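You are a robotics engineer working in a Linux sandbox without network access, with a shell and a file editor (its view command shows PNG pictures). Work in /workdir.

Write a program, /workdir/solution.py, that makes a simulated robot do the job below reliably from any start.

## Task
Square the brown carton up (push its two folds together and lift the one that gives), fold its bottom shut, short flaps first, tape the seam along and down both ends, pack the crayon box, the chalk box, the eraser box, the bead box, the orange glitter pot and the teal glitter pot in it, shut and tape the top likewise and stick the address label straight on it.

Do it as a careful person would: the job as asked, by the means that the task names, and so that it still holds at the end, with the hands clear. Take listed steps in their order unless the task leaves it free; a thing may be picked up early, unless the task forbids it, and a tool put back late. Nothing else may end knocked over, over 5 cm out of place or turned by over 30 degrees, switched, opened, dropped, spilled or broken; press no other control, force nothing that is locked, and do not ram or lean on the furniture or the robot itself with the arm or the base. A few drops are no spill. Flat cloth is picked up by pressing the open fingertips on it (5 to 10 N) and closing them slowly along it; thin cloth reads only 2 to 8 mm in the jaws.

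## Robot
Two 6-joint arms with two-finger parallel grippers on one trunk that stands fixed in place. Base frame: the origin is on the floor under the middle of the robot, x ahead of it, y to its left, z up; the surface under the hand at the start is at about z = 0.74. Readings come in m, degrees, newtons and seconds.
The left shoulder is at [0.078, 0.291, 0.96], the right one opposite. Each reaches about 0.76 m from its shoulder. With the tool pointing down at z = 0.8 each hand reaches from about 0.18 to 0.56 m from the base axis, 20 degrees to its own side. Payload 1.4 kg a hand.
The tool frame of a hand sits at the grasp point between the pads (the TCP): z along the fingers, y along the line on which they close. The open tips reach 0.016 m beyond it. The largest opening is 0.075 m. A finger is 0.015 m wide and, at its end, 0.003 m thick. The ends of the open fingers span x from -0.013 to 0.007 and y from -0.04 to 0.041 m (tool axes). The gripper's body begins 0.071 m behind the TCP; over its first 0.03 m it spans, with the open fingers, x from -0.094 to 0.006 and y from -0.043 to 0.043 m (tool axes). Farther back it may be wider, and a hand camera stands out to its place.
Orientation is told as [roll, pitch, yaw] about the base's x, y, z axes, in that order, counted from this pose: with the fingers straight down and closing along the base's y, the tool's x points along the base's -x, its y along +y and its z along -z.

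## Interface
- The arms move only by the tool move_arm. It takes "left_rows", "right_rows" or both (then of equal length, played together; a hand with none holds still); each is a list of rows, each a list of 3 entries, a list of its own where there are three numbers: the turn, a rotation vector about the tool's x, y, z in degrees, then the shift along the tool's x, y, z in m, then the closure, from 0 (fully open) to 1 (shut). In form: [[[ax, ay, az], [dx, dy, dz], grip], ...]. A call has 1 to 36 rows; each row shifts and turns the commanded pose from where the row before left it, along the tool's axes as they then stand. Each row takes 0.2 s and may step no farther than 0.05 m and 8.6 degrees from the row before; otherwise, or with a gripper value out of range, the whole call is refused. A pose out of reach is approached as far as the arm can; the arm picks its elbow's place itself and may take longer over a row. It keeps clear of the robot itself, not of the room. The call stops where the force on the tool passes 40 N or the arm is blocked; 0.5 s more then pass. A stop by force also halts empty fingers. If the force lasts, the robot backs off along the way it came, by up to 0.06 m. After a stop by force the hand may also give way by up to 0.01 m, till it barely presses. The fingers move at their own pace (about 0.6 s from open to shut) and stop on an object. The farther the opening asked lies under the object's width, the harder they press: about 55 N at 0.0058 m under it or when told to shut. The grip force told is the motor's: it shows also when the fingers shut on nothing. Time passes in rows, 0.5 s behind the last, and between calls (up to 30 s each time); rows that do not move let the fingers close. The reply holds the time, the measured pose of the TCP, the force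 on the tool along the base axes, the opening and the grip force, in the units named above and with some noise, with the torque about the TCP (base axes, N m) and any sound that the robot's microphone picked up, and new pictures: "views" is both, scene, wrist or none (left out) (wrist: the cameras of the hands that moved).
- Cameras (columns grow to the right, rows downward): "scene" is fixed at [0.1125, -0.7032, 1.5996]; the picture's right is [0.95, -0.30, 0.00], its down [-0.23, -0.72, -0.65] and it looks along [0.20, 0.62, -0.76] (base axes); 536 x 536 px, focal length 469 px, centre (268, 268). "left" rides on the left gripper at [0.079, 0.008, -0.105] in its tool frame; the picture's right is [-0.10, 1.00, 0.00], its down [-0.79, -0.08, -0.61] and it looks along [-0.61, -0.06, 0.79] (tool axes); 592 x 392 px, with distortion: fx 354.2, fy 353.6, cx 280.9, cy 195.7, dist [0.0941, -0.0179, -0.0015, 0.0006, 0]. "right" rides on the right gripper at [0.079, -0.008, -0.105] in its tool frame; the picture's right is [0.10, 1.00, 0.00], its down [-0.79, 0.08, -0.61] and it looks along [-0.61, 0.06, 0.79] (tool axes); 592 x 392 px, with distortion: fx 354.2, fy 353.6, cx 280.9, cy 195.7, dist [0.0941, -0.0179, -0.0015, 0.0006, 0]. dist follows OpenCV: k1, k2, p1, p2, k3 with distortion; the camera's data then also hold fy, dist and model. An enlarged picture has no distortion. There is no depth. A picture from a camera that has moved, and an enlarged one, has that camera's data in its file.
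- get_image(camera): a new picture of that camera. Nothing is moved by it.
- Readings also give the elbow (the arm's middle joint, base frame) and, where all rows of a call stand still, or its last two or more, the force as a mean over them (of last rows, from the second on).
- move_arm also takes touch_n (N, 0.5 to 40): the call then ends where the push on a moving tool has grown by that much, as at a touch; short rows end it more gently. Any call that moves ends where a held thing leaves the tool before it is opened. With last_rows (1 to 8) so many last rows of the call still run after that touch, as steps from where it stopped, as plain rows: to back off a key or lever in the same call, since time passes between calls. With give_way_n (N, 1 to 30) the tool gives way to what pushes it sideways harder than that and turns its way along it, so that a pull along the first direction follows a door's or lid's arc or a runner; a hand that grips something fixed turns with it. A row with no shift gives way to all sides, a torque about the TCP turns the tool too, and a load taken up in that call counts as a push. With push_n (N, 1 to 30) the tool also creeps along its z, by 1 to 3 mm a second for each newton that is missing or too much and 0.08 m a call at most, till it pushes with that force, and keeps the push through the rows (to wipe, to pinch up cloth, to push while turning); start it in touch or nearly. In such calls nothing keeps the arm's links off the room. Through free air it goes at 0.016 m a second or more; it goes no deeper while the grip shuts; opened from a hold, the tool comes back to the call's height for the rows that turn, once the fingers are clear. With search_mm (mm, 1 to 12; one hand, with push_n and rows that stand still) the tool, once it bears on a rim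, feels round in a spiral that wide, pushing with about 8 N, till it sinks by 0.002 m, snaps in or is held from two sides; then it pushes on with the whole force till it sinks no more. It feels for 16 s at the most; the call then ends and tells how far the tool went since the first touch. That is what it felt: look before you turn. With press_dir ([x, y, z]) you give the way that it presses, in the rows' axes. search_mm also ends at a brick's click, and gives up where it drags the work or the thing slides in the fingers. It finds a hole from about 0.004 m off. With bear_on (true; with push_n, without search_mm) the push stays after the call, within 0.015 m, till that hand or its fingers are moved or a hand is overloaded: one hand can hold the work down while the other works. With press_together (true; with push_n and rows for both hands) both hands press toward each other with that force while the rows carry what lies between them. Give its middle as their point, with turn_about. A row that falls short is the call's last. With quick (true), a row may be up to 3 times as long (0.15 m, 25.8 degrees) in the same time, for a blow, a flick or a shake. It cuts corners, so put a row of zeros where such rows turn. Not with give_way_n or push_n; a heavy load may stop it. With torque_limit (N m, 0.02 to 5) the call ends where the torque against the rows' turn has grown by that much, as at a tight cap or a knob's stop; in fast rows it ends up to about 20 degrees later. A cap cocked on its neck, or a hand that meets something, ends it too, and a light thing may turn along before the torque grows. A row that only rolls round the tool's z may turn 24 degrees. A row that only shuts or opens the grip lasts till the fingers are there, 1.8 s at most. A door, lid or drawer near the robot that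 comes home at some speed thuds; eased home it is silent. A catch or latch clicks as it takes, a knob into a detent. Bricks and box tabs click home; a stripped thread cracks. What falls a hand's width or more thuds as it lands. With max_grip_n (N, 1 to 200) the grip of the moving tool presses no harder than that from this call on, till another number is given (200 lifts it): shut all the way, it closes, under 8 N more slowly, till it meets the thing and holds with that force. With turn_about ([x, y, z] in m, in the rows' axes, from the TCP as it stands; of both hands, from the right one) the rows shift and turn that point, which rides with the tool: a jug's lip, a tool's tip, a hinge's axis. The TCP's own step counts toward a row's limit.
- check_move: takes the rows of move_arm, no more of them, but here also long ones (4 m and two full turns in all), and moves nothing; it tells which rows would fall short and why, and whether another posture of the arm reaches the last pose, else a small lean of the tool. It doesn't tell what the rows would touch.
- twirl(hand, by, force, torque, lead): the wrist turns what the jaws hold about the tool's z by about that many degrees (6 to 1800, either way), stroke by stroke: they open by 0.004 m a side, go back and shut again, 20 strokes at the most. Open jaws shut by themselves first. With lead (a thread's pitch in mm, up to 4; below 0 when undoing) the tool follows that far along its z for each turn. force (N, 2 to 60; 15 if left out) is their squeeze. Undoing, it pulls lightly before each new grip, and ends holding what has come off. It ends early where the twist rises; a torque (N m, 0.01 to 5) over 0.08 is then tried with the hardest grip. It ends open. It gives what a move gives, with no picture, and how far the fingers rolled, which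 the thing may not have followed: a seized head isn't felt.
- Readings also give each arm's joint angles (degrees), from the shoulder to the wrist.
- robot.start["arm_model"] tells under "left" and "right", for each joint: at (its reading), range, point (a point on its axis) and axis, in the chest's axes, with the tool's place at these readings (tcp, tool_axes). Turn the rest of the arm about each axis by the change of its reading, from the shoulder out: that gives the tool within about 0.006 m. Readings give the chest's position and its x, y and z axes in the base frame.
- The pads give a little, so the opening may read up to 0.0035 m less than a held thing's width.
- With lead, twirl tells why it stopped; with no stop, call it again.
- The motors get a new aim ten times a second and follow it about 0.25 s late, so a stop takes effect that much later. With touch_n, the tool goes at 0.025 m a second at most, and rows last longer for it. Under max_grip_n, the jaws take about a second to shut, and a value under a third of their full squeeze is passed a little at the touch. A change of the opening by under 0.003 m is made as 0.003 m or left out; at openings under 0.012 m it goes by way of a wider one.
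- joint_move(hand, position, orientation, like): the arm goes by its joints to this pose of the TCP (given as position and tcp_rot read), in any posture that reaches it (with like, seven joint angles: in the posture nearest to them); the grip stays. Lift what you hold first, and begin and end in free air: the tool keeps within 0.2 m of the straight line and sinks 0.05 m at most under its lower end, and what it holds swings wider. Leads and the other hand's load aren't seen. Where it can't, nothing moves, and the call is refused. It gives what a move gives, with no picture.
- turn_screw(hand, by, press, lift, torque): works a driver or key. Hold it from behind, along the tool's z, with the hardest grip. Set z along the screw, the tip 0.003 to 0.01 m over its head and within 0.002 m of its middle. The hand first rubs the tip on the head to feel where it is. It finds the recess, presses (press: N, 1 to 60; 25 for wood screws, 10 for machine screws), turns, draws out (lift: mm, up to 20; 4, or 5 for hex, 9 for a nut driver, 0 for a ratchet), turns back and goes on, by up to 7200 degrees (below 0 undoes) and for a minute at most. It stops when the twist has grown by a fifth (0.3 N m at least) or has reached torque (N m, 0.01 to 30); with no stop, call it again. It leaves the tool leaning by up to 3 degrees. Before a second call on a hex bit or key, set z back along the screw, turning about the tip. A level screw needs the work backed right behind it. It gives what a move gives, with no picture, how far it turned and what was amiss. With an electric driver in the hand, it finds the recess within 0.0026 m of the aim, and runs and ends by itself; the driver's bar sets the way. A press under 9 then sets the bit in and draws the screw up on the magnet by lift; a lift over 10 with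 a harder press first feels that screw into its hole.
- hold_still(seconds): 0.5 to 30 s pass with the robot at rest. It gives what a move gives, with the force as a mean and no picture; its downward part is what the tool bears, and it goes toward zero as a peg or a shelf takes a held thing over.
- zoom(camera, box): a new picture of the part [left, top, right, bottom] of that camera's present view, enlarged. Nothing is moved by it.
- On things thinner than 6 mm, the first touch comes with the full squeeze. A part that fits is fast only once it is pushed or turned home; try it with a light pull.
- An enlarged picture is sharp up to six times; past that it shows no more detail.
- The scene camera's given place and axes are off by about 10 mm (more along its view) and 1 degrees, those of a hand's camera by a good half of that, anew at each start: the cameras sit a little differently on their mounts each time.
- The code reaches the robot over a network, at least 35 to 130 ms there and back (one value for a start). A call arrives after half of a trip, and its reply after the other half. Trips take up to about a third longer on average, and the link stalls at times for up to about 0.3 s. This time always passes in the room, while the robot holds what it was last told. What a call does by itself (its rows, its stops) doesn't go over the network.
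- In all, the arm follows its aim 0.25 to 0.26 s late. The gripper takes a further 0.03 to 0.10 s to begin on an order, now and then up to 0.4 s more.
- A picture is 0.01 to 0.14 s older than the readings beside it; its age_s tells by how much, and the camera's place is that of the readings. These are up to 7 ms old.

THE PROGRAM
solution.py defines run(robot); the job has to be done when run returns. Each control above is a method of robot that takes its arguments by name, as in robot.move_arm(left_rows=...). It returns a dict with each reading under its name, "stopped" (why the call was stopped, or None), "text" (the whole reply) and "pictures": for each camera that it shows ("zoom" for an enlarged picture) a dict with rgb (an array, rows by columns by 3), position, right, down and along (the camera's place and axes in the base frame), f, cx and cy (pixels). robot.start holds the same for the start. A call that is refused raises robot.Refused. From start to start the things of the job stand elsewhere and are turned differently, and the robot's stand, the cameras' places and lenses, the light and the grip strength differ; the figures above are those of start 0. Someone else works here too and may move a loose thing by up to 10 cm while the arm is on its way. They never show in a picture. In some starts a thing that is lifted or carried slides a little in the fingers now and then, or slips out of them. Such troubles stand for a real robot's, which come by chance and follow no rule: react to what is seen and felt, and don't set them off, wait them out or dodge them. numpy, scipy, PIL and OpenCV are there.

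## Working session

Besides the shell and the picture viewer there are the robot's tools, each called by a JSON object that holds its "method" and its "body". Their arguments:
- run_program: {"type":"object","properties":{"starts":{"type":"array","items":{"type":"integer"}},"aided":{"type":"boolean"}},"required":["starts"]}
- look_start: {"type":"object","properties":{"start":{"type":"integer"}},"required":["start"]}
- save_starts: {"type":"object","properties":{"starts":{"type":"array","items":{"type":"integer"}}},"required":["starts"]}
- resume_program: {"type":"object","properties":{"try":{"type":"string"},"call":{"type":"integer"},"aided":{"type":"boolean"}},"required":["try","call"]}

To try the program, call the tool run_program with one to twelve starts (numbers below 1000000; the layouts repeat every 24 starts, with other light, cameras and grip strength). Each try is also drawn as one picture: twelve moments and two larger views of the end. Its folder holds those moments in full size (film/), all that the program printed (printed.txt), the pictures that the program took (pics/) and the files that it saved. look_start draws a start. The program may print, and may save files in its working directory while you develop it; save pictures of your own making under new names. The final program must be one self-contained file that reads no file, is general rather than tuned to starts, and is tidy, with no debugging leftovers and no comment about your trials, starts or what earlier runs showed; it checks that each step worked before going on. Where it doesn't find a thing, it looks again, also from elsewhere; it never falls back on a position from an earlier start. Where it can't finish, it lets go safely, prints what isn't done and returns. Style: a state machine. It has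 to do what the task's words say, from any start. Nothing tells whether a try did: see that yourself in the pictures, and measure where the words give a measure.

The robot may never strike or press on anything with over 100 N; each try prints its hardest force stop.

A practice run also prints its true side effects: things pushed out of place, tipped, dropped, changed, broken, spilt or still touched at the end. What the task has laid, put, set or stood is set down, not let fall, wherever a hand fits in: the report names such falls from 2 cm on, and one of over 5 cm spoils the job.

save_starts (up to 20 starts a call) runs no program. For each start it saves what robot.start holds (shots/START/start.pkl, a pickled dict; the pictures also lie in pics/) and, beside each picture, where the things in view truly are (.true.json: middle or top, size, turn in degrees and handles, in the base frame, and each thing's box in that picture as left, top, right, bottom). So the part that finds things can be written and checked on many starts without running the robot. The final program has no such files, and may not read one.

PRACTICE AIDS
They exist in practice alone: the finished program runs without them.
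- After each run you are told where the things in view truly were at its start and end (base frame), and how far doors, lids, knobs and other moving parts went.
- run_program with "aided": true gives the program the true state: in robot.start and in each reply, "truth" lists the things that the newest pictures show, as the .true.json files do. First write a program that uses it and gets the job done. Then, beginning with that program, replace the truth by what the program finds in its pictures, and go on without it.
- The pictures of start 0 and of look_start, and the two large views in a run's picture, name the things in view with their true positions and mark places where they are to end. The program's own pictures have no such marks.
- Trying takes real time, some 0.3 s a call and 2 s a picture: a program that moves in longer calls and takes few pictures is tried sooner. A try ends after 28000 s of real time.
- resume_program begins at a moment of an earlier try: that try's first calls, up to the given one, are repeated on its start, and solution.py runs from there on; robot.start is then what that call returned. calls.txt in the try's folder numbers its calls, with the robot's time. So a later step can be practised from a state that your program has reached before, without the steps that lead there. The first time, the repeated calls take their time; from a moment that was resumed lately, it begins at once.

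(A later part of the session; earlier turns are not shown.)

```bash
cd /workdir; cat src/d_body.py | grep -v '^\s*$'; cat dev/dry.py
```

```text
# ---------------------------------------------------------------- moving and looking
STAND = block(BASE, (-.16, -.44, .5), (.16, .44, .935))
MAST = block(BASE, (-.16, -.05, .8), (-.03, .05, 1.7))
CLUTTER = block(BASE, (.15, -1, .5), (1.2, 1, .80))
PARK = {"left": Pose(vec(.24, .56, .95), rot(Z, 40) @ DOWN), "right": Pose(vec(.13, -.6, .95), rot(Z, -62) @ DOWN)}
TABLE_TOP = block(BASE, (.15, -1, .5), (1.2, 1, TABLE))
HAND_ROOM, ELBOW_ROOM, FREE_AIR = .025, .018, .022
FREE = np.zeros(3)
SIGHT = unit(vec(0, -.15, 1))
ATTITUDES = np.array([pointing(toward, tilt, roll) for toward in range(-120, 121, 20) for tilt in (12, 24, 36, 48, 60, 72)
                      for roll in range(-180, 180, 30)])
def crowding(rooms, enough=18):
    """The cost of the poses on a way (last axis) that have less than enough room."""
    return (np.maximum(enough - rooms, 0) ** 2).sum(-1)
def smoothest(rooms, costs=0.0):
    """One attitude for each row of rooms, with room in each and little turning between them."""
    turns = np.degrees(np.arccos(np.clip((np.einsum("aij,bij->ab", ATTITUDES, ATTITUDES) - 1) / 2, -1, 1)))
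    total, choices = 30 * ATTITUDES[:, 2, 2], []
    for cost in crowding(rooms[:, :, None]) + costs:
        steps = total + .04 * turns ** 2
        choices.append(steps.argmin(1))
        total = steps.min(1) + cost
    chosen = [total.argmin()]
    for choice in choices[:0:-1]:
        chosen.insert(0, choice[chosen[0]])
    log("  attitudes", ints([r[c] for r, c in zip(rooms, chosen)]), ints(100 * ATTITUDES[chosen[0], :, 2]), ints(100 * ATTITUDES[chosen[-1], :, 2]))
    return ATTITUDES[chosen]
class Body:
    """Both arms and the cameras, worked in true coordinates."""
    def __init__(self, robot):
        self.robot = robot
        self.arms = {hand: Arm(hand, robot.start) for hand in HANDS}
        self.left, self.right = self.arms["left"], self.arms["right"]
        self.scene = Camera(robot.start["pictures"]["scene"])
        self.scene_error = BASE
        self.gains = {name: np.ones(3) for name in HANDS + ("scene",)}
        self.things = {}
        self.random = np.random.default_rng(1)
    def read(self, reply):
        for arm in self.arms.values():
            arm.read(reply)
        return reply
    def other(self, hand):
        return self.right if hand == "left" else self.left
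    def play(self, paths, **options):
        """Run rows of (motor angles, grip, force) for one or both hands.
        Each joint is told a little more than wanted, to make up for its friction."""
        count = max(len(path) for path in paths.values())
        commands = {hand: [] for hand in paths}
        for hand, path in paths.items():
            arm = self.arms[hand]
            aim, lead = arm.aim, arm.lead
            for q, grip, force in list(path) + [path[-1]] * (count - len(path)):
                pushed = np.clip(lead + 4 * (q - aim), np.minimum(lead, -FRICTION), np.maximum(lead, FRICTION))
                aim, lead, bias = q, pushed, arm.bias_for(q, force)
                p, R, _, _ = chain(hand, np.clip(aim + lead + bias, LIMITS[:, 0] + .5, LIMITS[:, 1] - .5))
                commands[hand].append((Pose(p[0], R[0]), grip, aim, lead, bias, force))
        steps, origins = {hand: [] for hand in paths}, []
        for k in range(count):
            spans = {hand: (commands[hand][k - 1][0] if k else self.arms[hand].sent, commands[hand][k][0])
                     for hand in paths}
            parts = int(max(max(norm(b.p - a.p) / .0495, norm(rotvec(a.R.T @ b.R)) / 8.5)
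                            for a, b in spans.values())) + 1
            origins += [k] * parts
            for hand, (a, b) in spans.items():
                steps[hand] += [(a.toward(b, (n + 1) / parts),) + commands[hand][k][1:] for n in range(parts)]
        for first in range(0, len(origins), 36):
            stopped = self.send({hand: rows[first:first + 36] for hand, rows in steps.items()}, options)
            if stopped:
                emptied = re.search(r"row (\d+).*the held thing left", stopped)
                if not emptied or any(self.arms[hand].held and self.arms[hand].width < .01 for hand in paths):
                    raise Trouble(stopped[:100])
                done = origins[min(first + int(emptied.group(1)), len(origins)) - 1]
                return self.play({hand: path[min(done, len(path) - 1):] for hand, path in paths.items()}, **options)
    def send(self, steps, options):
        """One call of the robot; gives the reason if it ended early."""
        arguments = dict(options)
        for hand, rows in steps.items():
            arm = self.arms[hand]
            arguments[hand + "_rows"] = []
            for pose, arm.grip, arm.aim, arm.lead, arm.bias, arm.force in rows:
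                step = arm.sent.inverse() @ pose
                arguments[hand + "_rows"].append([rotvec(step.R).tolist(), step.p.tolist(), float(arm.grip)])
                arm.sent = pose
        reply = self.read(self.robot.move_arm(**arguments))
        stopped = reply["stopped"] or ("out of reach" if "out of reach" in reply["text"] else None)
        if stopped:
            for hand in steps:
                arm = self.arms[hand]
                arm.sent, arm.aim, arm.force = read_pose(reply, hand), arm.q, np.zeros(3)
                arm.lead = arm.bias = np.zeros(6)
        return stopped
    def move(self, left=None, right=None, speed=.15, spin=35, **options):
        """Take the hands through poses in straight lines, in step with each other.
        An entry is a pose, a grip, a force to press with, or a tuple of these."""
        ways = {hand: way if isinstance(way, list) else [way]
                for hand, way in (("left", left), ("right", right)) if way is not None}
        paths = {hand: [] for hand in ways}
        now = {hand: [self.arms[hand].aimed, self.arms[hand].grip, self.arms[hand].force] for hand in ways}
        for k in range(max(len(way) for way in ways.values())):
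            goals = {hand: list(now[hand]) for hand in ways}
            for hand, way in ways.items():
                entry = way[min(k, len(way) - 1)]
                for part in entry if type(entry) is tuple else [entry]:
                    goals[hand][0 if isinstance(part, Pose) else 1 + np.ndim(part)] = part
            rows = int(max(max(norm(goals[hand][0].p - now[hand][0].p) / speed,
                               norm(rotvec(now[hand][0].R.T @ goals[hand][0].R)) / spin,
                               norm(goals[hand][2] - now[hand][2]) / 12)
                           for hand in ways) * 5 - 1e-3) + 1
            for hand, (goal, grip, force) in goals.items():
                start, _, before = now[hand]
                paths[hand] += [(self.arms[hand].angles(start.toward(goal, part)), grip,
                                 before + part * (force - before)) for part in np.arange(1, rows + 1) / rows]
            now = goals
        for hand, path in paths.items():
            if room_in_joints([row[0] for row in path]).min() < min(-3, room_in_joints(self.arms[hand].aim) - 1):
                raise Trouble(f"the {hand} arm cannot reach")
        self.play(paths, **options)
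    def settle(self, *hands, within=.0015, tries=3):
        """In free air, work off what friction and load have left of the way."""
        for _ in range(tries):
            paths = {}
            for arm in (self.arms[hand] for hand in hands):
                pose, aimed = arm.pose, arm.aimed
                if norm(pose.p - aimed.p) + .002 * norm(rotvec(pose.R.T @ aimed.R)) > within + .001:
                    short = arm.aim - arm.q + WIND_UP * arm.strain
                    way = np.sign(short)
                    enough = np.maximum(way * arm.lead + np.abs(short), np.minimum(
                        .85 * FRICTION, way * arm.strain + 1.7 * FRICTION))
                    arm.lead = np.where(np.abs(short) > .12, way * np.minimum(enough, 4 + arm.weight), arm.lead)
                    paths[arm.hand] = [(arm.aim, arm.grip, arm.force)] * 2
            if not paths:
                return
            self.play(paths)
    def bear(self, hand, way, most=5.0, speed=.06):
        """Go through (pose, force) steps against something that yields, pressing harder where the hand lags."""
        more = np.zeros(3)
        for pose, force in way:
            self.move(**{hand: (pose, force + more)}, speed=speed)
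            more = more + .7 * self.arms[hand].wanting
            more *= min(1, most / (norm(more) + 1e-9))
    def clamp(self, lefts, rights, force, down=0.0):
        """Lead a thing between the two hands' fingertips through poses; tell whether it has stayed between them.
        They press along the line between them as it is at each step, or else the soft arms would skew."""
        span = norm(lefts[0] @ TIP - rights[0] @ TIP)
        for left, right in zip([lefts[0], *lefts], [rights[0], *rights]):
            axis = unit(self.left.tip - self.right.tip)
            self.move((left, -force * axis - down * Z), (right, force * axis - down * Z), speed=.05, spin=20); dbg("clamp")
            if norm(self.left.tip - self.right.tip) < span - .022:
                return False
        return True
    def shut(self, hand, force=200):
        """Close the jaws with at most this force, and wait until they are at rest."""
        for _ in range(4):
            before = self.arms[hand].width
            self.move(**{hand: [1] * 3}, max_grip_n=force)
            if before - self.arms[hand].width < .001:
                return
    def wait(self, seconds):
        self.read(self.robot.hold_still(seconds=seconds))
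    def clearance(self, hand, q, obstacles, partner=None, width=None, touched=()):
        """For each row of motor angles, the least distance of the arm and its load from things.
        Only the fingertips may meet what is `touched`; `partner` is the other arm's motor angles."""
        middles, radii = self.arms[hand].balls(q, width)
        gaps = [(distance_to(box, middles) - radii).min(1) for box in obstacles]
        gaps += [np.delete(distance_to(box, middles) - radii, TIP_BALLS, 1).min(1) + .004 for box in touched]
        slim = np.minimum(radii[4:], .022)
        gaps += [(distance_to(box, middles[:, 4:]) - slim).min(1) for box in (STAND, MAST)]
        own = np.linalg.norm(middles[:, 9:, None] - middles[:, None, :3], axis=-1)
        gaps.append((own - radii[9:, None] - radii[:3]).min((1, 2)) - .04)
        if partner is not None:
            theirs, their_radii = self.other(hand).balls(partner)
            apart = np.linalg.norm(middles[:, :, None] - theirs[0], axis=-1)
            mine, other = (size + ELBOW_ROOM * (np.arange(len(size)) < 6) for size in (radii, their_radii))
            gaps.append((apart - mine[:, None] - other).min((1, 2)) - HAND_ROOM)
        return np.min(gaps, 0)
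    def ease(self, hand, poses, obstacles=(), **more):
        """For a stack of poses: the room at each, in degrees or millimetres, whichever is less."""
        q = self.arms[hand].angles(poses)
        room = room_in_joints(q)
        hopeful = room > -5
        if hopeful.any():
            room[hopeful] = np.minimum(room[hopeful], 1000 * self.clearance(hand, q[hopeful], obstacles, **more) + 5)
        return room
    def easiest(self, hand, ways, obstacles=(), **more):
        """For ways of equally many poses: the least room on each."""
        poses = stack([pose for way in ways for pose in way])
        return self.ease(hand, poses, obstacles, **more).reshape(len(ways), -1).min(1)
    def rooms(self, hand, points, obstacles, touched):
        """The room for shut fingertips at each point (rows) in each attitude; `touched` has a list for each point."""
        return np.array([self.ease(hand, tip_at(point, ATTITUDES), obstacles, width=0, touched=there)
                         for point, there in zip(points, touched)])
    def attitude(self, hand, points, obstacles, touched, partners, enough=18):
        """The tool axes with the most room for shut fingertips at these points, wherever the other arm is."""
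        rooms = self.rooms(hand, points, obstacles, touched)
        chosen = np.argsort(-np.min(rooms, 0))[:250]
        rooms = [room[chosen] for room in rooms] + [
            self.ease(hand, tip_at(point, ATTITUDES[chosen]), width=0, partner=q) for q in partners for point in points[1:]]
        best = np.argmin(crowding(np.transpose(rooms), enough) + 30 * ATTITUDES[chosen, 2, 2])
        log("  attitude", hand, ints(np.array(rooms)[:, best]), ints(100 * ATTITUDES[chosen[best], :, 2]))
        return ATTITUDES[chosen[best]]
    @property
    def outlines(self):
        """What a hand in free air keeps away from."""
        return [CLUTTER, *(getattr(thing, "hull", thing) for thing in self.things.values())]
    @property
    def surroundings(self):
        """All things but the carton."""
        return [thing for name, thing in self.things.items() if name != "carton"]
    @property
    def solids(self):
        """The same in detail, for a hand that is in among it."""
        return [TABLE_TOP, *(part for thing in self.things.values() for part in getattr(thing, "panels", [thing]))]
    def way_out(self, hand, q, width=None):
        """Motor angles of a short straight way from these angles into free air."""
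        arm, more = self.arms[hand], dict(partner=self.other(hand).q, width=width)
        if self.clearance(hand, q[None], self.outlines, **more)[0] > FREE_AIR:
            return q[None]
        pose, count = arm.pose_at(q), 1500
        mix, scatter, length = self.random.uniform((0, 0, .015), (1, 1, .2), (count, 3)).T[:, :, None]
        shift = length * unit(mix * Z - (1 - mix) * pose.R[:, 2] + .5 * scatter * self.random.normal(size=(count, 3)))
        turn = 2.5 * length * scatter * self.random.normal(size=(count, 3))
        def angles(chosen, parts):
            R = Rotation.from_rotvec((turn[chosen, None] * parts[:, None] ** 2).reshape(-1, 3)).as_matrix()
            tips = pose @ TIP + (shift[chosen, None] * parts[:, None]).reshape(-1, 3)
            return arm.angles(tip_at(tips, R @ pose.R))
        least_room = min(3.0, room_in_joints(q))
        ends = angles(np.arange(count), np.ones(1))
        lack = np.maximum(FREE_AIR - self.clearance(hand, ends, self.outlines, **more),
                          .01 * (least_room - room_in_joints(ends))).clip(0)
        cost = length[:, 0] + .1 * np.linalg.norm(turn, axis=1) + 20 * lack
        chosen, parts = np.argsort(cost)[:160], np.linspace(0, 1, 11)
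        ways = angles(chosen, parts)
        gaps = self.clearance(hand, ways, self.solids, **more).reshape(len(chosen), -1)
        wanted = np.minimum(.015, gaps[:, :1] + .25 * length[chosen] * parts)
        lack = np.maximum(wanted - gaps, .01 * (least_room - room_in_joints(ways).reshape(gaps.shape))).max(1)
        best = np.argmin(cost[chosen] + 20 * lack)
        if lack[best] > .004 or cost[chosen[best]] > .25: log("way_out", hand, "lack %.3f cost %.2f start %.3f" % (lack[best], cost[chosen[best]], gaps[0, 0]))
        return ways.reshape(len(chosen), -1, 6)[best]
    def route(self, hand, start, goal, width=None):
        """Motor angles of a way through free air: straight, or by one or two stops."""
        more = dict(obstacles=self.outlines, partner=self.other(hand).q, width=width)
        ends = np.array([start, goal])
        at_ends = self.clearance(hand, ends, **more) - .003
        room = min(3.0, *room_in_joints(ends))
        def shortfall(stops):
            q = np.vstack([np.linspace(a, b, int(np.abs(b - a).max() / 2.5) + 2) for a, b in zip(stops, stops[1:])])
            wanted = np.minimum(.03, (at_ends + .0007 * np.abs(q[:, None] - ends).max(-1)).min(1))
            return max((wanted - self.clearance(hand, q, **more)).max(), .01 * (room - room_in_joints(q).min()))
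        ways = [[start, goal]]
        for k in range(400):
            spread = vec(20, 22, 22, 25, 18, 10) * (.2 + k / 200)
            parts = [self.random.uniform(.15, .85)] if k % 2 else [.15, .85]
            lifted = spread * (self.random.normal(size=6) - vec(0, .7, .2, .3, 0, 0))
            ways.append([start] + [start + part * (goal - start) + lifted
                                   + .4 * spread * self.random.normal(size=6) for part in parts] + [goal])
        ways.sort(key=lambda stops: sum(norm((b - a) * vec(2, 2, 2, 1, 1, .5)) for a, b in zip(stops, stops[1:])))
        best, least = None, np.inf
        for k in range(1200):
            stops = ways[k] if k < len(ways) else [start, *(
                stop + 5 * self.random.normal(size=6) for stop in (best if len(best) > 2 else ways[1])[1:-1]), goal]
            lack = shortfall(stops)
            if lack < least:
                best, least = stops, lack
            if least <= .00001 * k:
                return best
        raise Trouble(f"no free way for the {hand} arm")
    def leave(self, hand):
        """Draw the hand out from among things."""
        self.follow(hand, [(self.way_out(hand, self.arms[hand].aim), .45, self.arms[hand].grip)])
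    def travel(self, hand, pose, grip=None, pace=1.0):
        """Go to a pose through free air, round whatever is in the way."""
        arm = self.arms[hand]
        goal = arm.angles(pose)
        if room_in_joints(goal) < -3:
            raise Trouble(f"the {hand} arm cannot reach")
        width = None if grip is None else WIDEST * (1 - grip)
        out, into = self.way_out(hand, arm.aim), self.way_out(hand, goal, width)[::-1]
        across = self.route(hand, out[-1], into[0], None if grip is None else max(width, arm.width))
        grip = arm.grip if grip is None else grip
        self.follow(hand, [(out, .45, arm.grip), (np.array(across), pace, grip), (into, .45, grip)])
    def follow(self, hand, legs):
        """Run legs of (stops, pace, grip), straight in the motors' angles from stop to stop."""
        path = []
        for stops, pace, grip in legs:
            if len(stops) < 2:
                continue
            q = np.vstack([np.linspace(a, b, 12, endpoint=False) for a, b in zip(stops, stops[1:])] + [stops[-1]])
            p, R, _, _ = chain(hand, q)
            turns = Rotation.from_matrix(R[:-1].transpose(0, 2, 1) @ R[1:]).magnitude()
            rows = np.max([np.linalg.norm(np.diff(p, axis=0), axis=1) / .042, np.degrees(turns) / 7.5,
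                           np.abs(np.diff(q, axis=0)).max(1) / 11], 0) / pace
            rows = np.r_[0, np.cumsum(rows)]
            times = np.r_[np.linspace(0, rows[-1], int(rows[-1]) + 2)[1:], rows[-1]]
            path += [(vec(*(np.interp(t, rows, joint) for joint in q.T)), grip, FREE) for t in times]
        if path:
            self.play({hand: path})
    def approach(self, hand, pose, grip=None, back=.05):
        """Travel to where a straight run along the fingers leads to the pose."""
        self.travel(hand, drawn_back(pose, back), grip)
        self.settle(hand)
    def park(self, *hands):
        for hand in hands:
            if norm(self.arms[hand].aimed.p - PARK[hand].p) > .03:
                self.travel(hand, PARK[hand])
    def eye(self, hand):
        """The true pose of a hand's camera in the tool's axes."""
        arm = self.arms[hand]
        return Pose(arm.mount.p + arm.errors[16:19], from_rotvec(arm.errors[19:22]) @ arm.mount.R)
    def picture(self, name, box=None):
        """A picture, or an enlarged part of one, in the table's usual colours and with the camera's true pose."""
        if box is None:
            camera = Camera(self.robot.get_image(camera=name)["pictures"][name])
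        else:
            camera = Camera(self.robot.zoom(camera=name, box=[int(side) for side in box])["pictures"]["zoom"])
        gains = colour_gains(camera.rgb)
        if gains is not None:
            self.gains[name] = gains
        camera.rgb = camera.rgb * self.gains[name].astype(np.float32)
        camera.pose = self.scene_error @ camera.pose if name == "scene" else self.arms[name].pose @ self.eye(name)
        for arm in self.arms.values():
            middles, radii = arm.balls(arm.q[None])
            camera.hide(middles[0], radii)
        return camera
    def look(self, around, size=.25):
        """The scene camera's picture, enlarged round a point."""
        seen = self.scene.placed(self.scene_error @ self.scene.pose)
        rows, columns = seen.clear.shape
        half = min(seen.f[0] * size / norm(around - seen.pose.p), rows / 2 - 1)
        u, v = np.clip(seen.project(around), half, vec(columns, rows) - half - 1)
        return self.picture("scene", (u - half, v - half, u + half, v + half))
    def overview(self):
        """The scene camera's whole picture at twice its size, pieced together from four."""
        v, u = (side // 2 for side in self.scene.clear.shape)
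        pieces = [[self.picture("scene", (left, top, left + u, top + v)) for left in (0, u)] for top in (0, v)]
        camera = pieces[0][0]
        camera.rgb, camera.clear = (np.vstack([np.hstack([getattr(piece, part) for piece in row]) for row in pieces])
                                    for part in ("rgb", "clear"))
        return camera
    def viewpoint(self, hand, target, distance, R):
        """The tool pose with these axes whose camera has the target over the fingertips."""
        return Pose(target - R @ (self.eye(hand) @ (distance * SIGHT)), R)
    def lookout(self, hand, target, distance, side=Z):
        """The tool pose from which a hand's camera sees a target, from as near to one side as the arm easily gets."""
        arm, poses = self.arms[hand], self.viewpoint(hand, target, distance, ATTITUDES)
        rooms = self.ease(hand, poses, self.outlines, partner=self.other(hand).q)
        best = np.argmin(crowding(rooms[:, None], 28) + 300 * ATTITUDES @ self.eye(hand).R @ SIGHT @ unit(side)
                         + .15 * np.abs(arm.angles(poses) - arm.aim).sum(1))
        return Pose(poses.p[best], poses.R[best])
    def view(self, hand, target, distance=.28, side=Z):
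        self.travel(hand, self.lookout(hand, target, distance, side), 0)
        self.wait(.5)
        return self.picture(hand)
    @property
    def idle(self):
        """The hands that neither hold nor press anything."""
        return [hand for hand, arm in self.arms.items() if arm.held is None and not arm.pinching and not arm.force.any()]
    def unblock(self, points):
        """Park the idle hands that hide some of these points from the scene camera."""
        eye = self.scene.pose.p
        for hand in self.idle:
            middles, radii = self.arms[hand].balls(self.arms[hand].q[None])
            if (np.linalg.norm(np.cross(unit(points - eye)[:, None], middles[0] - eye), axis=-1) < radii).any(1).mean() > .08:
                self.park(hand)
"""kinematic dry run: python3 dev/dry.py [-v] layouts..."""
import sys,time,traceback
from off import *
import lib
VERB='-v' in sys.argv
LINES=[]
def _log(*a):
    LINES.append(' '.join(map(str,a)))
    if VERB: print(*a)
lib.log=_log
for n in ('seen','tape_views','inside_view','label_view'): setattr(lib,n,lambda *a,**k: None)
LAY=pickle.load(open('/workdir/tmp/layouts.pkl','rb'))
class Refused(Exception): pass
FakeRobot.Refused=Refused; FakeRobot.calls=0
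W={}
def play(self,paths,**o):
    job=W['job']; n=max(len(p) for p in paths.values()); W['t']+=.2*n+.6
    for h,path in paths.items():
        a=self.arms[h]; q=np.array([r[0] for r in path])
        skip=W.get('target'); things={k:v for k,v in self.things.items() if k not in('carton',skip) and not(k=='gun' and h=='right')}
        if 'gun' in self.things and h=='left': things['gun']=self.things['gun']
        m,r=a.balls(q)
        for k,t in things.items():
            d=(distance_to(t,m)-r).min()
            if d<.004 and not(k=='feeder' and job.state=='label' and d>-.004): W['hits'].setdefault((job.state,h,k),[]).append(d)
        rj=room_in_joints(q).min()
        if rj<1: W['hits'].setdefault((job.state,h,'joints'),[]).append(rj/1000)
        d=min((distance_to(b,m[:,4:])-np.minimum(r[4:],.022)).min() for b in (STAND,MAST))
        if d<-.003: W['hits'].setdefault((job.state,h,'stand'),[]).append(d)
        was=a.grip; a.q=a.aim=q[-1]; a.grip=path[-1][1]; a.force=path[-1][2]
        a.width=max(WIDEST*(1-a.grip),W['width'][h])
        if was==1 and a.grip<1: W['width'][h]=0
    g=self.clearance('left',self.left.q[None],[],self.right.q)[0]
    if g<-.003: W['hits'].setdefault((job.state,'both','arms'),[]).append(g)
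    return True
Body.play=play; Body.wait=lambda s,t: None; Body.picture=lambda s,*a,**k: None; Body.look=lambda s,*a,**k: None; Body.overview=lambda s: None
def wrapf(name,pre):
    f=getattr(lib,name)
    def g(*a,**k): pre(*a,**k); return f(*a,**k)
    setattr(lib,name,g)
wrapf('take_gun',lambda *a: W['width'].update(right=.021))
def prepick(body,name,place,grip): W['width']['left']=section(GOODS[name],grip._replace(skew=0)); W['target']=name
wrapf('pick',prepick)
lib.dbg=lib.arms=lambda *a,**k: None
_pinch=StandingUp.pinch; StandingUp.pinch=lambda s: (_pinch(s),True)[1]
def seek(self,*names):
    self.body.park(*self.body.idle); self.table=W['table']
    for n in names:
        self.note(n,self.places.get(n) or W['places'][n])
    return []
Eyes.seek=seek; Eyes.confirm=lambda s,n,h: True
def flat(self,guess=None):
    f=guess or W['flat']; self.body.things['carton']=moved(FLAT,f); return f
Eyes.flat=flat
def carton(self,guess,**d):
    self.body.things['carton']=guess; self.body.unblock(panel_corners(guess).reshape(-1,3)); return guess
Eyes.carton=carton
def cal(self):
    for h in HANDS:
        P=calibration_poses(self.body,h,self.flat,11)
        if len(P)<11: _log('!! calibration poses',h,len(P))
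    return 'survey'
Job.calibrate=cal
def dry(n,until=None):
    pl,tb,fl=LAY[n]; pl={k:Pose(*v) for k,v in pl.items()}
    if n==19: pl['gun']=level(.42,-.24,TABLE,0)
    if n==23: pl['gun']=level(.47,-.19,TABLE,0)
    if n==16: pl['bead box']=level(.4,.4,TABLE,20)
    job=Job(FakeRobot(n)); del LINES[:]
    W.update(job=job,places=pl,table=tb,flat=Pose(*fl),t=0,hits={},width=dict(left=0,right=0),target=None)
    t0=time.time(); seq=[]; err=''
    try:
        while job.state and job.state!=until:
            _log('==',job.state); seq.append(job.state); t1=time.time(); job.step()
            if time.time()-t1>12: _log('!! slow',seq[-1],round(time.time()-t1))
    except Exception as e: err=traceback.format_exc()[-400:] if not isinstance(e,Trouble) else str(e)
    c=Counter(seq)
    print('L%d sim %.0fs cpu %.0fs'%(n,W['t'],time.time()-t0),{k:v for k,v in c.items() if k in('make_room','place_flat','pack','return_gun')},err)
    for l in LINES:
        if l.startswith(('TROUBLE','!!','  gun rest','  work','  slide','  squaring')): print('     ',l[:170])
    for k,v in W['hits'].items(): print('      HIT',k,round(1000*min(v)))
    return job
if __name__=='__main__':
    for a in sys.argv[1:]:
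        if a!='-v': dry(int(a))
```

```bash
cd /workdir; cat src/f_carton.py src/g1_square.py src/g4_turn.py | grep -v '^\s*$'
```

```text
# ---------------------------------------------------------------- the opened carton
LONG, SHORT, FLAP, SKIN = .2135, .1535, .075, .0018
NEAR, FAR, RIGHT, LEFT = range(4)
HINGE_HEIGHT = (.0425, .0425, .0465, .0465)
HALF_WIDTH = (SHORT / 2, SHORT / 2, LONG / 2, LONG / 2)
SLIT = .0035
class Carton(namedtuple("Carton", "pose corner upper lower")):
    """The carton about its middle: x along the long walls, z toward the flaps being worked on.
    `corner` is the angle between its walls. `upper` and `lower` hold the angles of the flaps at the
    two ends (0 open, 90 shut), named as they stand for taping: the short ones NEAR and FAR, then
    the long ones RIGHT and LEFT."""
    def hinge(self, side, end=1):
        """A flap's hinge: x points into the carton, z along the open flap."""
        across = SHORT / 2 * vec(cos(self.corner), sin(self.corner), 0)
        place, yaw = [(-LONG / 2 * X, self.corner - 90), (LONG / 2 * X, self.corner + 90),
                      (-across, 90), (across, -90)][side]
        turn = rot(Z, yaw) if end > 0 else rot(Z, yaw) @ rot(X, 180)
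        return self.pose @ Pose(place + end * HINGE_HEIGHT[side] * Z, turn)
    def flap_frame(self, side, end=1, angle=None):
        angle = (self.upper if end > 0 else self.lower)[side] if angle is None else angle
        return self.hinge(side, end) @ Pose(np.zeros(3), rot(Y, angle))
    def flap(self, side, end=1, angle=None):
        half = HALF_WIDTH[side] - SLIT
        return block(self.flap_frame(side, end, angle), (-SKIN, -half, 0), (SKIN, half, FLAP))
    def flaps_up(self, but):
        """The upper flaps that still stand, but for one."""
        return [self.flap(side) for side in range(4) if side != but and self.upper[side] < 80]
    def wall(self, side):
        half = HALF_WIDTH[side]
        return block(self.hinge(side), (-SKIN, -half, -2 * HINGE_HEIGHT[side]), (SKIN, half, 0))
    @property
    def walls(self):
        return [self.wall(side) for side in range(4)]
    @property
    def panels(self):
        return self.walls + [self.flap(side, end) for end in (1, -1) for side in range(4)]
    @property
    def hull(self):
        """The smallest box along its own axes that holds it."""
        points = self.pose.local(np.vstack([corners_of(panel) for panel in self.panels]))
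        return block(self.pose, points.min(0), points.max(0))
    def on_flap(self, side, angle, radius=.055, along=0.0):
        """Where a fingertip is when it bears on the outside of an upper flap."""
        return self.flap_frame(side, 1, angle) @ vec(-.004, along, radius)
    def folded(self, sides, angle):
        return self._replace(upper=tuple(angle if side in sides else was for side, was in enumerate(self.upper)))
OPEN, SHUT = (0.0,) * 4, (90.0,) * 4
def standing(x, y, yaw, corner=90.0, upper=OPEN, lower=OPEN):
    """The carton standing on its lower flaps, open or shut."""
    height = HINGE_HEIGHT[LEFT] + (FLAP if lower == OPEN else SKIN)
    return Carton(level(x, y, TABLE + height, yaw), corner, upper, lower)
# ---------------------------------------------------------------- sliding, squaring and standing up
FLAT = block(BASE, (-.18, -.1215, 0), (.18, .1215, .013))
FLAT_CLAMPS = [(vec(-.184, 0, .003), vec(.184, 0, .003))] + [
    (vec(x, .125, .003), vec(x, -.125, .003)) for x in (-.12, -.065, 0, .065, .12)]
CARTON_CLAMPS = [(vec(-LONG / 2 - .003, 0, 0), vec(LONG / 2 + .003, 0, 0))] + [
    (vec(x, SHORT / 2 + .003, 0), vec(x, -SHORT / 2 - .003, 0)) for x in (-.06, 0, .06)]
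def sliding_way(start, goal, shape, card):
    """Frames from one place to another, bent away from the card. `shape` is the thing's block in its frame."""
    way = [start]
    steps = int(max(norm(goal.p - start.p) / .02, abs(wrap(goal.yaw - start.yaw)) / 8)) + 1
    for step in range(steps):
        way.append(start.toward(goal, (step + 1) / steps))
        while gap(moved(shape, way[-1]), [card]) < .012:
            way[-1] = way[-1].shifted(-.003 * X)
    return way
def slide(body, way, shape, clamps, force, down=0.0):
    """Clamp a thing between a fingertip of each hand and slide it through frames, as far as the arms allow.
    Returns how many frames it has come by."""
    touched = [[TABLE_TOP, moved(shape, frame)] for frame in way]
    plans = []
    for clamp in clamps + [clamp[::-1] for clamp in clamps]:
        spots = np.array([frame @ np.array(clamp) for frame in way])
        apart = (spots[:, 0] - spots[:, 1])[:, 1] > -.03
        if apart[:2].all():
            rooms = [body.rooms(hand, spots[:, k], body.surroundings, touched) for k, hand in enumerate(HANDS)]
            least = np.minimum.accumulate(np.where(apart, np.min([room.max(1) for room in rooms], 0), -9))
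            count = int((least > 6).sum())
            plans.append((count + .01 * least[count - 1], count, spots, rooms))
    for _, count, spots, rooms in sorted(plans, key=lambda plan: -plan[0]):
        if count < 2:
            break
        inward = unit((spots[:count, ::-1] - spots[:count]) * vec(1, 1, 0))
        poses = [[tip_at(*both) for both in zip(spots[:, k], smoothest(rooms[k][:count], -25 * inward[:, k] @ ATTITUDES[:, :, 2].T))]
                 for k in range(2)]
        gaps = [body.clearance("left", body.left.angles(left)[None], [], body.right.angles(right), 0)[0]
                for left, right in zip(*poses)]
        count = int((np.minimum.accumulate(gaps) > .003).sum())
        if count < 2:
            continue
        log("  slide", count, "of", len(way), ints(1000 * way[0].local(spots[0, 0])), ints(1000 * np.array(gaps)))
        for k, hand in enumerate(HANDS):
            body.approach(hand, poses[k][0].shifted(.02 * Z - .018 * inward[0, k]), 1, 0)
        body.move(*([poses[k][0].shifted(-.018 * inward[0, k]), poses[k][0]] for k in range(2)), speed=.04)
        body.clamp(poses[0][:count], poses[1][:count], force, down)
        last = [poses[k][count - 1].shifted(-.018 * inward[count - 1, k]) for k in range(2)]
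        body.move(*([FREE, pose, pose.shifted(.02 * Z)] for pose in last), speed=.06)
        return count
    return 0
class Squaring:
    """The left fingertip backs the fold that stays; the right one pushes the other fold, lifts it and leads
    it over the top, well beyond square, because the board springs back.
    The layers part only if both folds are pushed just between them. So each hand slides in on the table,
    leaning so far, and with its jaws so wide, that the leading edge of a fingertip is at that height."""
    OPENING = ((35, 10), (45, 6), (60, 4), (75, 3), (90, 2), (105, 2))
    PITCHES = (-20, -10, 0, 10, 20, 30)
    def __init__(self, body, flat):
        self.body, self.flat, self.pitch, self.room = body, flat, {}, 99.0
        for hand, keys in (("left", lambda: [self.above("left"), self.backing(15), self.backing(105), *self.retreat("left")]),
                           ("right", lambda: [self.above("right"), self.finger("right", .2, .003, 30),
                                              *map(self.leading, (45, 90, 134)), *self.retreat("right")])):
            ways = []
            for self.pitch[hand] in self.PITCHES:
                ways.append(keys())
            rooms = body.easiest(hand, ways, [body.things["card"], body.things["feeder"]], width=0)
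            best = np.argmin(crowding(rooms[:, None], 14) + np.abs(self.PITCHES))
            self.pitch[hand], self.room = self.PITCHES[best], min(self.room, rooms[best])
    def finger(self, hand, x, z, lean):
        R, pitch = rot(Z, 90) @ rot(X, lean) @ DOWN, self.pitch[hand]
        return self.flat @ tip_at(vec(x, 0, z) - .007 * abs(sin(pitch)) * R[:, 2], R @ rot(Y, pitch))
    def above(self, hand, height=.05):
        return self.finger(hand, -.197, height, -35) if hand == "left" else self.finger(hand, .203, height, 30)
    @staticmethod
    def fold(corner):
        """Where the fold that stays is: it is pushed along, to keep the other in reach."""
        return -.18 + .065 * min(corner - 15, 75) / 75
    def backing(self, corner):
        return self.finger("left", self.fold(corner) - .004, .003, -35 - 10 * (corner - 15) / 90)
    def leading(self, corner):
        return self.finger("right", self.fold(corner) + LONG + SHORT * cos(corner) + .002 * sin(corner),
                           .002 + SHORT * sin(corner), np.interp(corner, [0, 90, 135], [30, 40, 35]))
    def retreat(self, hand):
        if hand == "left":
            return [self.finger("left", self.fold(90) - x, z, lean) for x, z, lean in ((.034, .02, -45), (.074, .06, -35), (.12, .1, -25))]
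        return [self.leading(134).shifted(self.flat.R @ vec(x, 0, z)) for x, z in ((.01, .03), (.06, .075), (.16, .09))]
    def lying(self, corner):
        middle = vec(self.fold(90) + LONG / 2 + SHORT / 2 * cos(corner), 0, SKIN + SHORT / 2 * sin(corner))
        return Carton(self.flat @ Pose(middle, rot(X, 90)), corner, OPEN, OPEN)
    def reach(self, width):
        self.body.travel("left", self.above("left"), 1)
        self.body.travel("right", self.above("right"), closure(width))
    def pop(self, force):
        """Push the folds together and lift one; tell whether it gave, and else lay it down again."""
        body, along = self.body, self.flat.R[:, 0]
        left, right = (lambda *key, hand=hand: self.finger(hand, *key) for hand in HANDS)
        body.move(self.above("left", .015), self.above("right", .017))
        body.settle("left", "right")
        body.move([(self.above("left", .001), -2 * Z), left(-.184, .001, -35), *[force * along - 2 * Z] * 2],
                  [(self.above("right", .003), -3 * Z), right(.188, .003, 30), *[-force * along - 3 * Z] * 2], speed=.04)
        flat_span = norm(body.left.tip - body.right.tip); arms("pressed %.1f" % (1000 * flat_span))
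        body.move(right=[(right(.186, .03, 30), -force * along), right(.178, .062, 30)], speed=.035); arms("lifted %.1f" % (1000 * norm(body.left.tip - body.right.tip)))
        if norm(body.left.tip - body.right.tip) < flat_span - .003:
            return True
        body.move([3 * along, (self.above("left", .015), FREE)],
                  [(right(.188, .008, 30), -3 * along), (self.above("right", .017), FREE)], speed=.05)
        return False
    def open(self):
        body, along = self.body, self.flat.R[:, 0]
        body.move([(self.backing(corner), force * along) for corner, force in self.OPENING],
                  [(self.leading(corner), 1, -force * along - 3 * Z * (corner > 70)) for corner, force in self.OPENING],
                  speed=.07); dbg("at 105")
        body.move([(pose, FREE) for pose in self.retreat("left")], -3.5 * Z)
        body.move(right=[self.leading(corner) for corner in (115, 125, 134)], speed=.08); dbg("at 134")
        body.move(right=[(pose, FREE) for pose in self.retreat("right")], speed=.1)
class StandingUp:
    """A hand pinches the open flap that lies on top, lifts the carton by it and stands it on its other end."""
    PARTS = (.15, .25, .35, .42, .5, .6, .7, .8, .9, 1)
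    def __init__(self, body, hand, side, lying, upright):
        self.body, self.hand, self.arm = body, hand, body.arms[hand]
        self.start, self.end = lying.hinge(side), upright.hinge(side)
        self.turn = wrap(heading(self.end.R[:, 1]) - heading(self.start.R[:, 1]))
        self.corners = self.start.local(corners_of(lying.hull))
        options = [(bend, lean, flip, skew, along) for bend in (15, 25, 35, 45) for lean in (-15, 0, 15) for flip in (1, -1)
                   for skew in range(-60, 61, 15) for along in (-.02, .02)]
        rooms = np.minimum(
            body.easiest(hand, [[self.before(option), self.pose(0, option)] for option in options], lying.flaps_up(side), width=WIDEST),
            body.easiest(hand, [[self.pose(part, option) for part in (0, .35, .6, .9, 1)] for option in options],
                         body.surroundings, width=.02))
        best = np.argmin(crowding(rooms[:, None], 12) + [1.5 * bend - .6 * lean + .3 * abs(skew) for bend, lean, _, skew, _ in options])
        self.option, self.room = options[best], rooms[best]
    def pose(self, part, option):
        bend, lean, flip, skew, along = option
        R = rot(Z, self.turn * np.interp(part, [.3, .9], [0, 1])) @ self.start.R @ rot(Y, -np.interp(part, [0, .7, 1], [0, 85, 90]))
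        p = self.start.p + np.interp(part, [.15, .9], [0, 1]) * (self.end.p - self.start.p)
        p[2] = TABLE - (self.corners @ R[2]).min() + np.interp(part, [0, .15, .7, .9, 1], [0, .027, .033, .017, 0])
        flap = Pose(p, R @ rot(Y, -np.interp(part, [0, .3, 1], [bend, 10, lean])))
        return flap @ Pose(vec(0, along, .048), axes(sin(skew) * Y - cos(skew) * Z, y=flip * X))
    def before(self, option):
        return self.pose(0, option).shifted(.06 * self.start.R[:, 2] - .008 * Z)
    def move(self, way, **more):
        self.body.move(**{self.hand: way}, **more)
    def stand(self):
        log("  stand", self.option, round(self.room))
        on = self.pose(0, self.option)
        self.body.approach(self.hand, self.before(self.option), 0, 0)
        self.move([on.shifted(-.005 * Z), on, 1, 1, 1, 1], speed=.06); dbg("pinched")
        if not .001 < self.arm.width < .008:
            raise Trouble("the flap is not between the jaws")
        self.move([self.pose(part, self.option) for part in self.PARTS], speed=.1, spin=30); dbg("stood")
        self.body.settle(self.hand, tries=1)
        self.move([closure(.04)] * 3)
        self.move(self.arm.aimed.shifted(.06 * Z), speed=.08)
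# ---------------------------------------------------------------- tipping the carton over
AXLE = vec(-.06, 0, -.008)
def postures(carton):
    """The carton with its bottom taped: on its open flaps, on its end and on its bottom."""
    x, y, yaw = *carton.pose.p[:2], heading(carton.pose.R[:, 1]) - 90
    on_end = level(x, y, TABLE + LONG / 2 + SKIN, yaw) @ Pose(np.zeros(3), rot(Y, -90))
    return standing(x, y, yaw, upper=SHUT), Carton(on_end, 90.0, OPEN, SHUT), standing(x, y, yaw, lower=SHUT)
def tip_over(body, carton):
    """Two fingertips on the long walls make an axle. Lifted by it the carton swings onto its end."""
    ground = level(*carton.pose.p[:2], TABLE, carton.pose.yaw)
    inward, start = ground.R[:, 1], ground.local(carton.pose @ AXLE)
    top = vec(-.015, 0, np.linalg.norm(carton.pose.local(corners_of(carton.hull))[:, ::2] - AXLE[::2], axis=1).max() + .035)
    end = vec(0, 0, LONG / 2 - AXLE[0] + .002)
    axles = ground @ np.vstack([np.linspace(start, top, 9), np.linspace(top, end, 6)])
    sweep = block(ground, (-.3, -SHORT / 2 - SKIN, 0), (.2, SHORT / 2 + SKIN, .3))
    ways, keys = {}, [0, 8, 9, 14]
    for hand in HANDS:
        points = axles + SIDE[hand] * (SHORT / 2 + SKIN + .001) * inward
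        rooms = body.rooms(hand, points[keys], [TABLE_TOP] + body.surroundings, [[sweep]] * len(keys))
        turning = Slerp(keys, Rotation.from_matrix(smoothest(rooms - 6)))
        ways[hand] = [tip_at(point, turning(k).as_matrix()) for k, point in enumerate(points)]
        body.approach(hand, ways[hand][0].shifted(.022 * SIDE[hand] * inward), 1, 0)
    body.move(ways["left"][0], ways["right"][0], speed=.04)
    body.clamp(ways["left"], ways["right"], 12)
    body.move(*([FREE, body.arms[hand].aimed.shifted(.025 * SIDE[hand] * inward)] for hand in HANDS), speed=.06)
```

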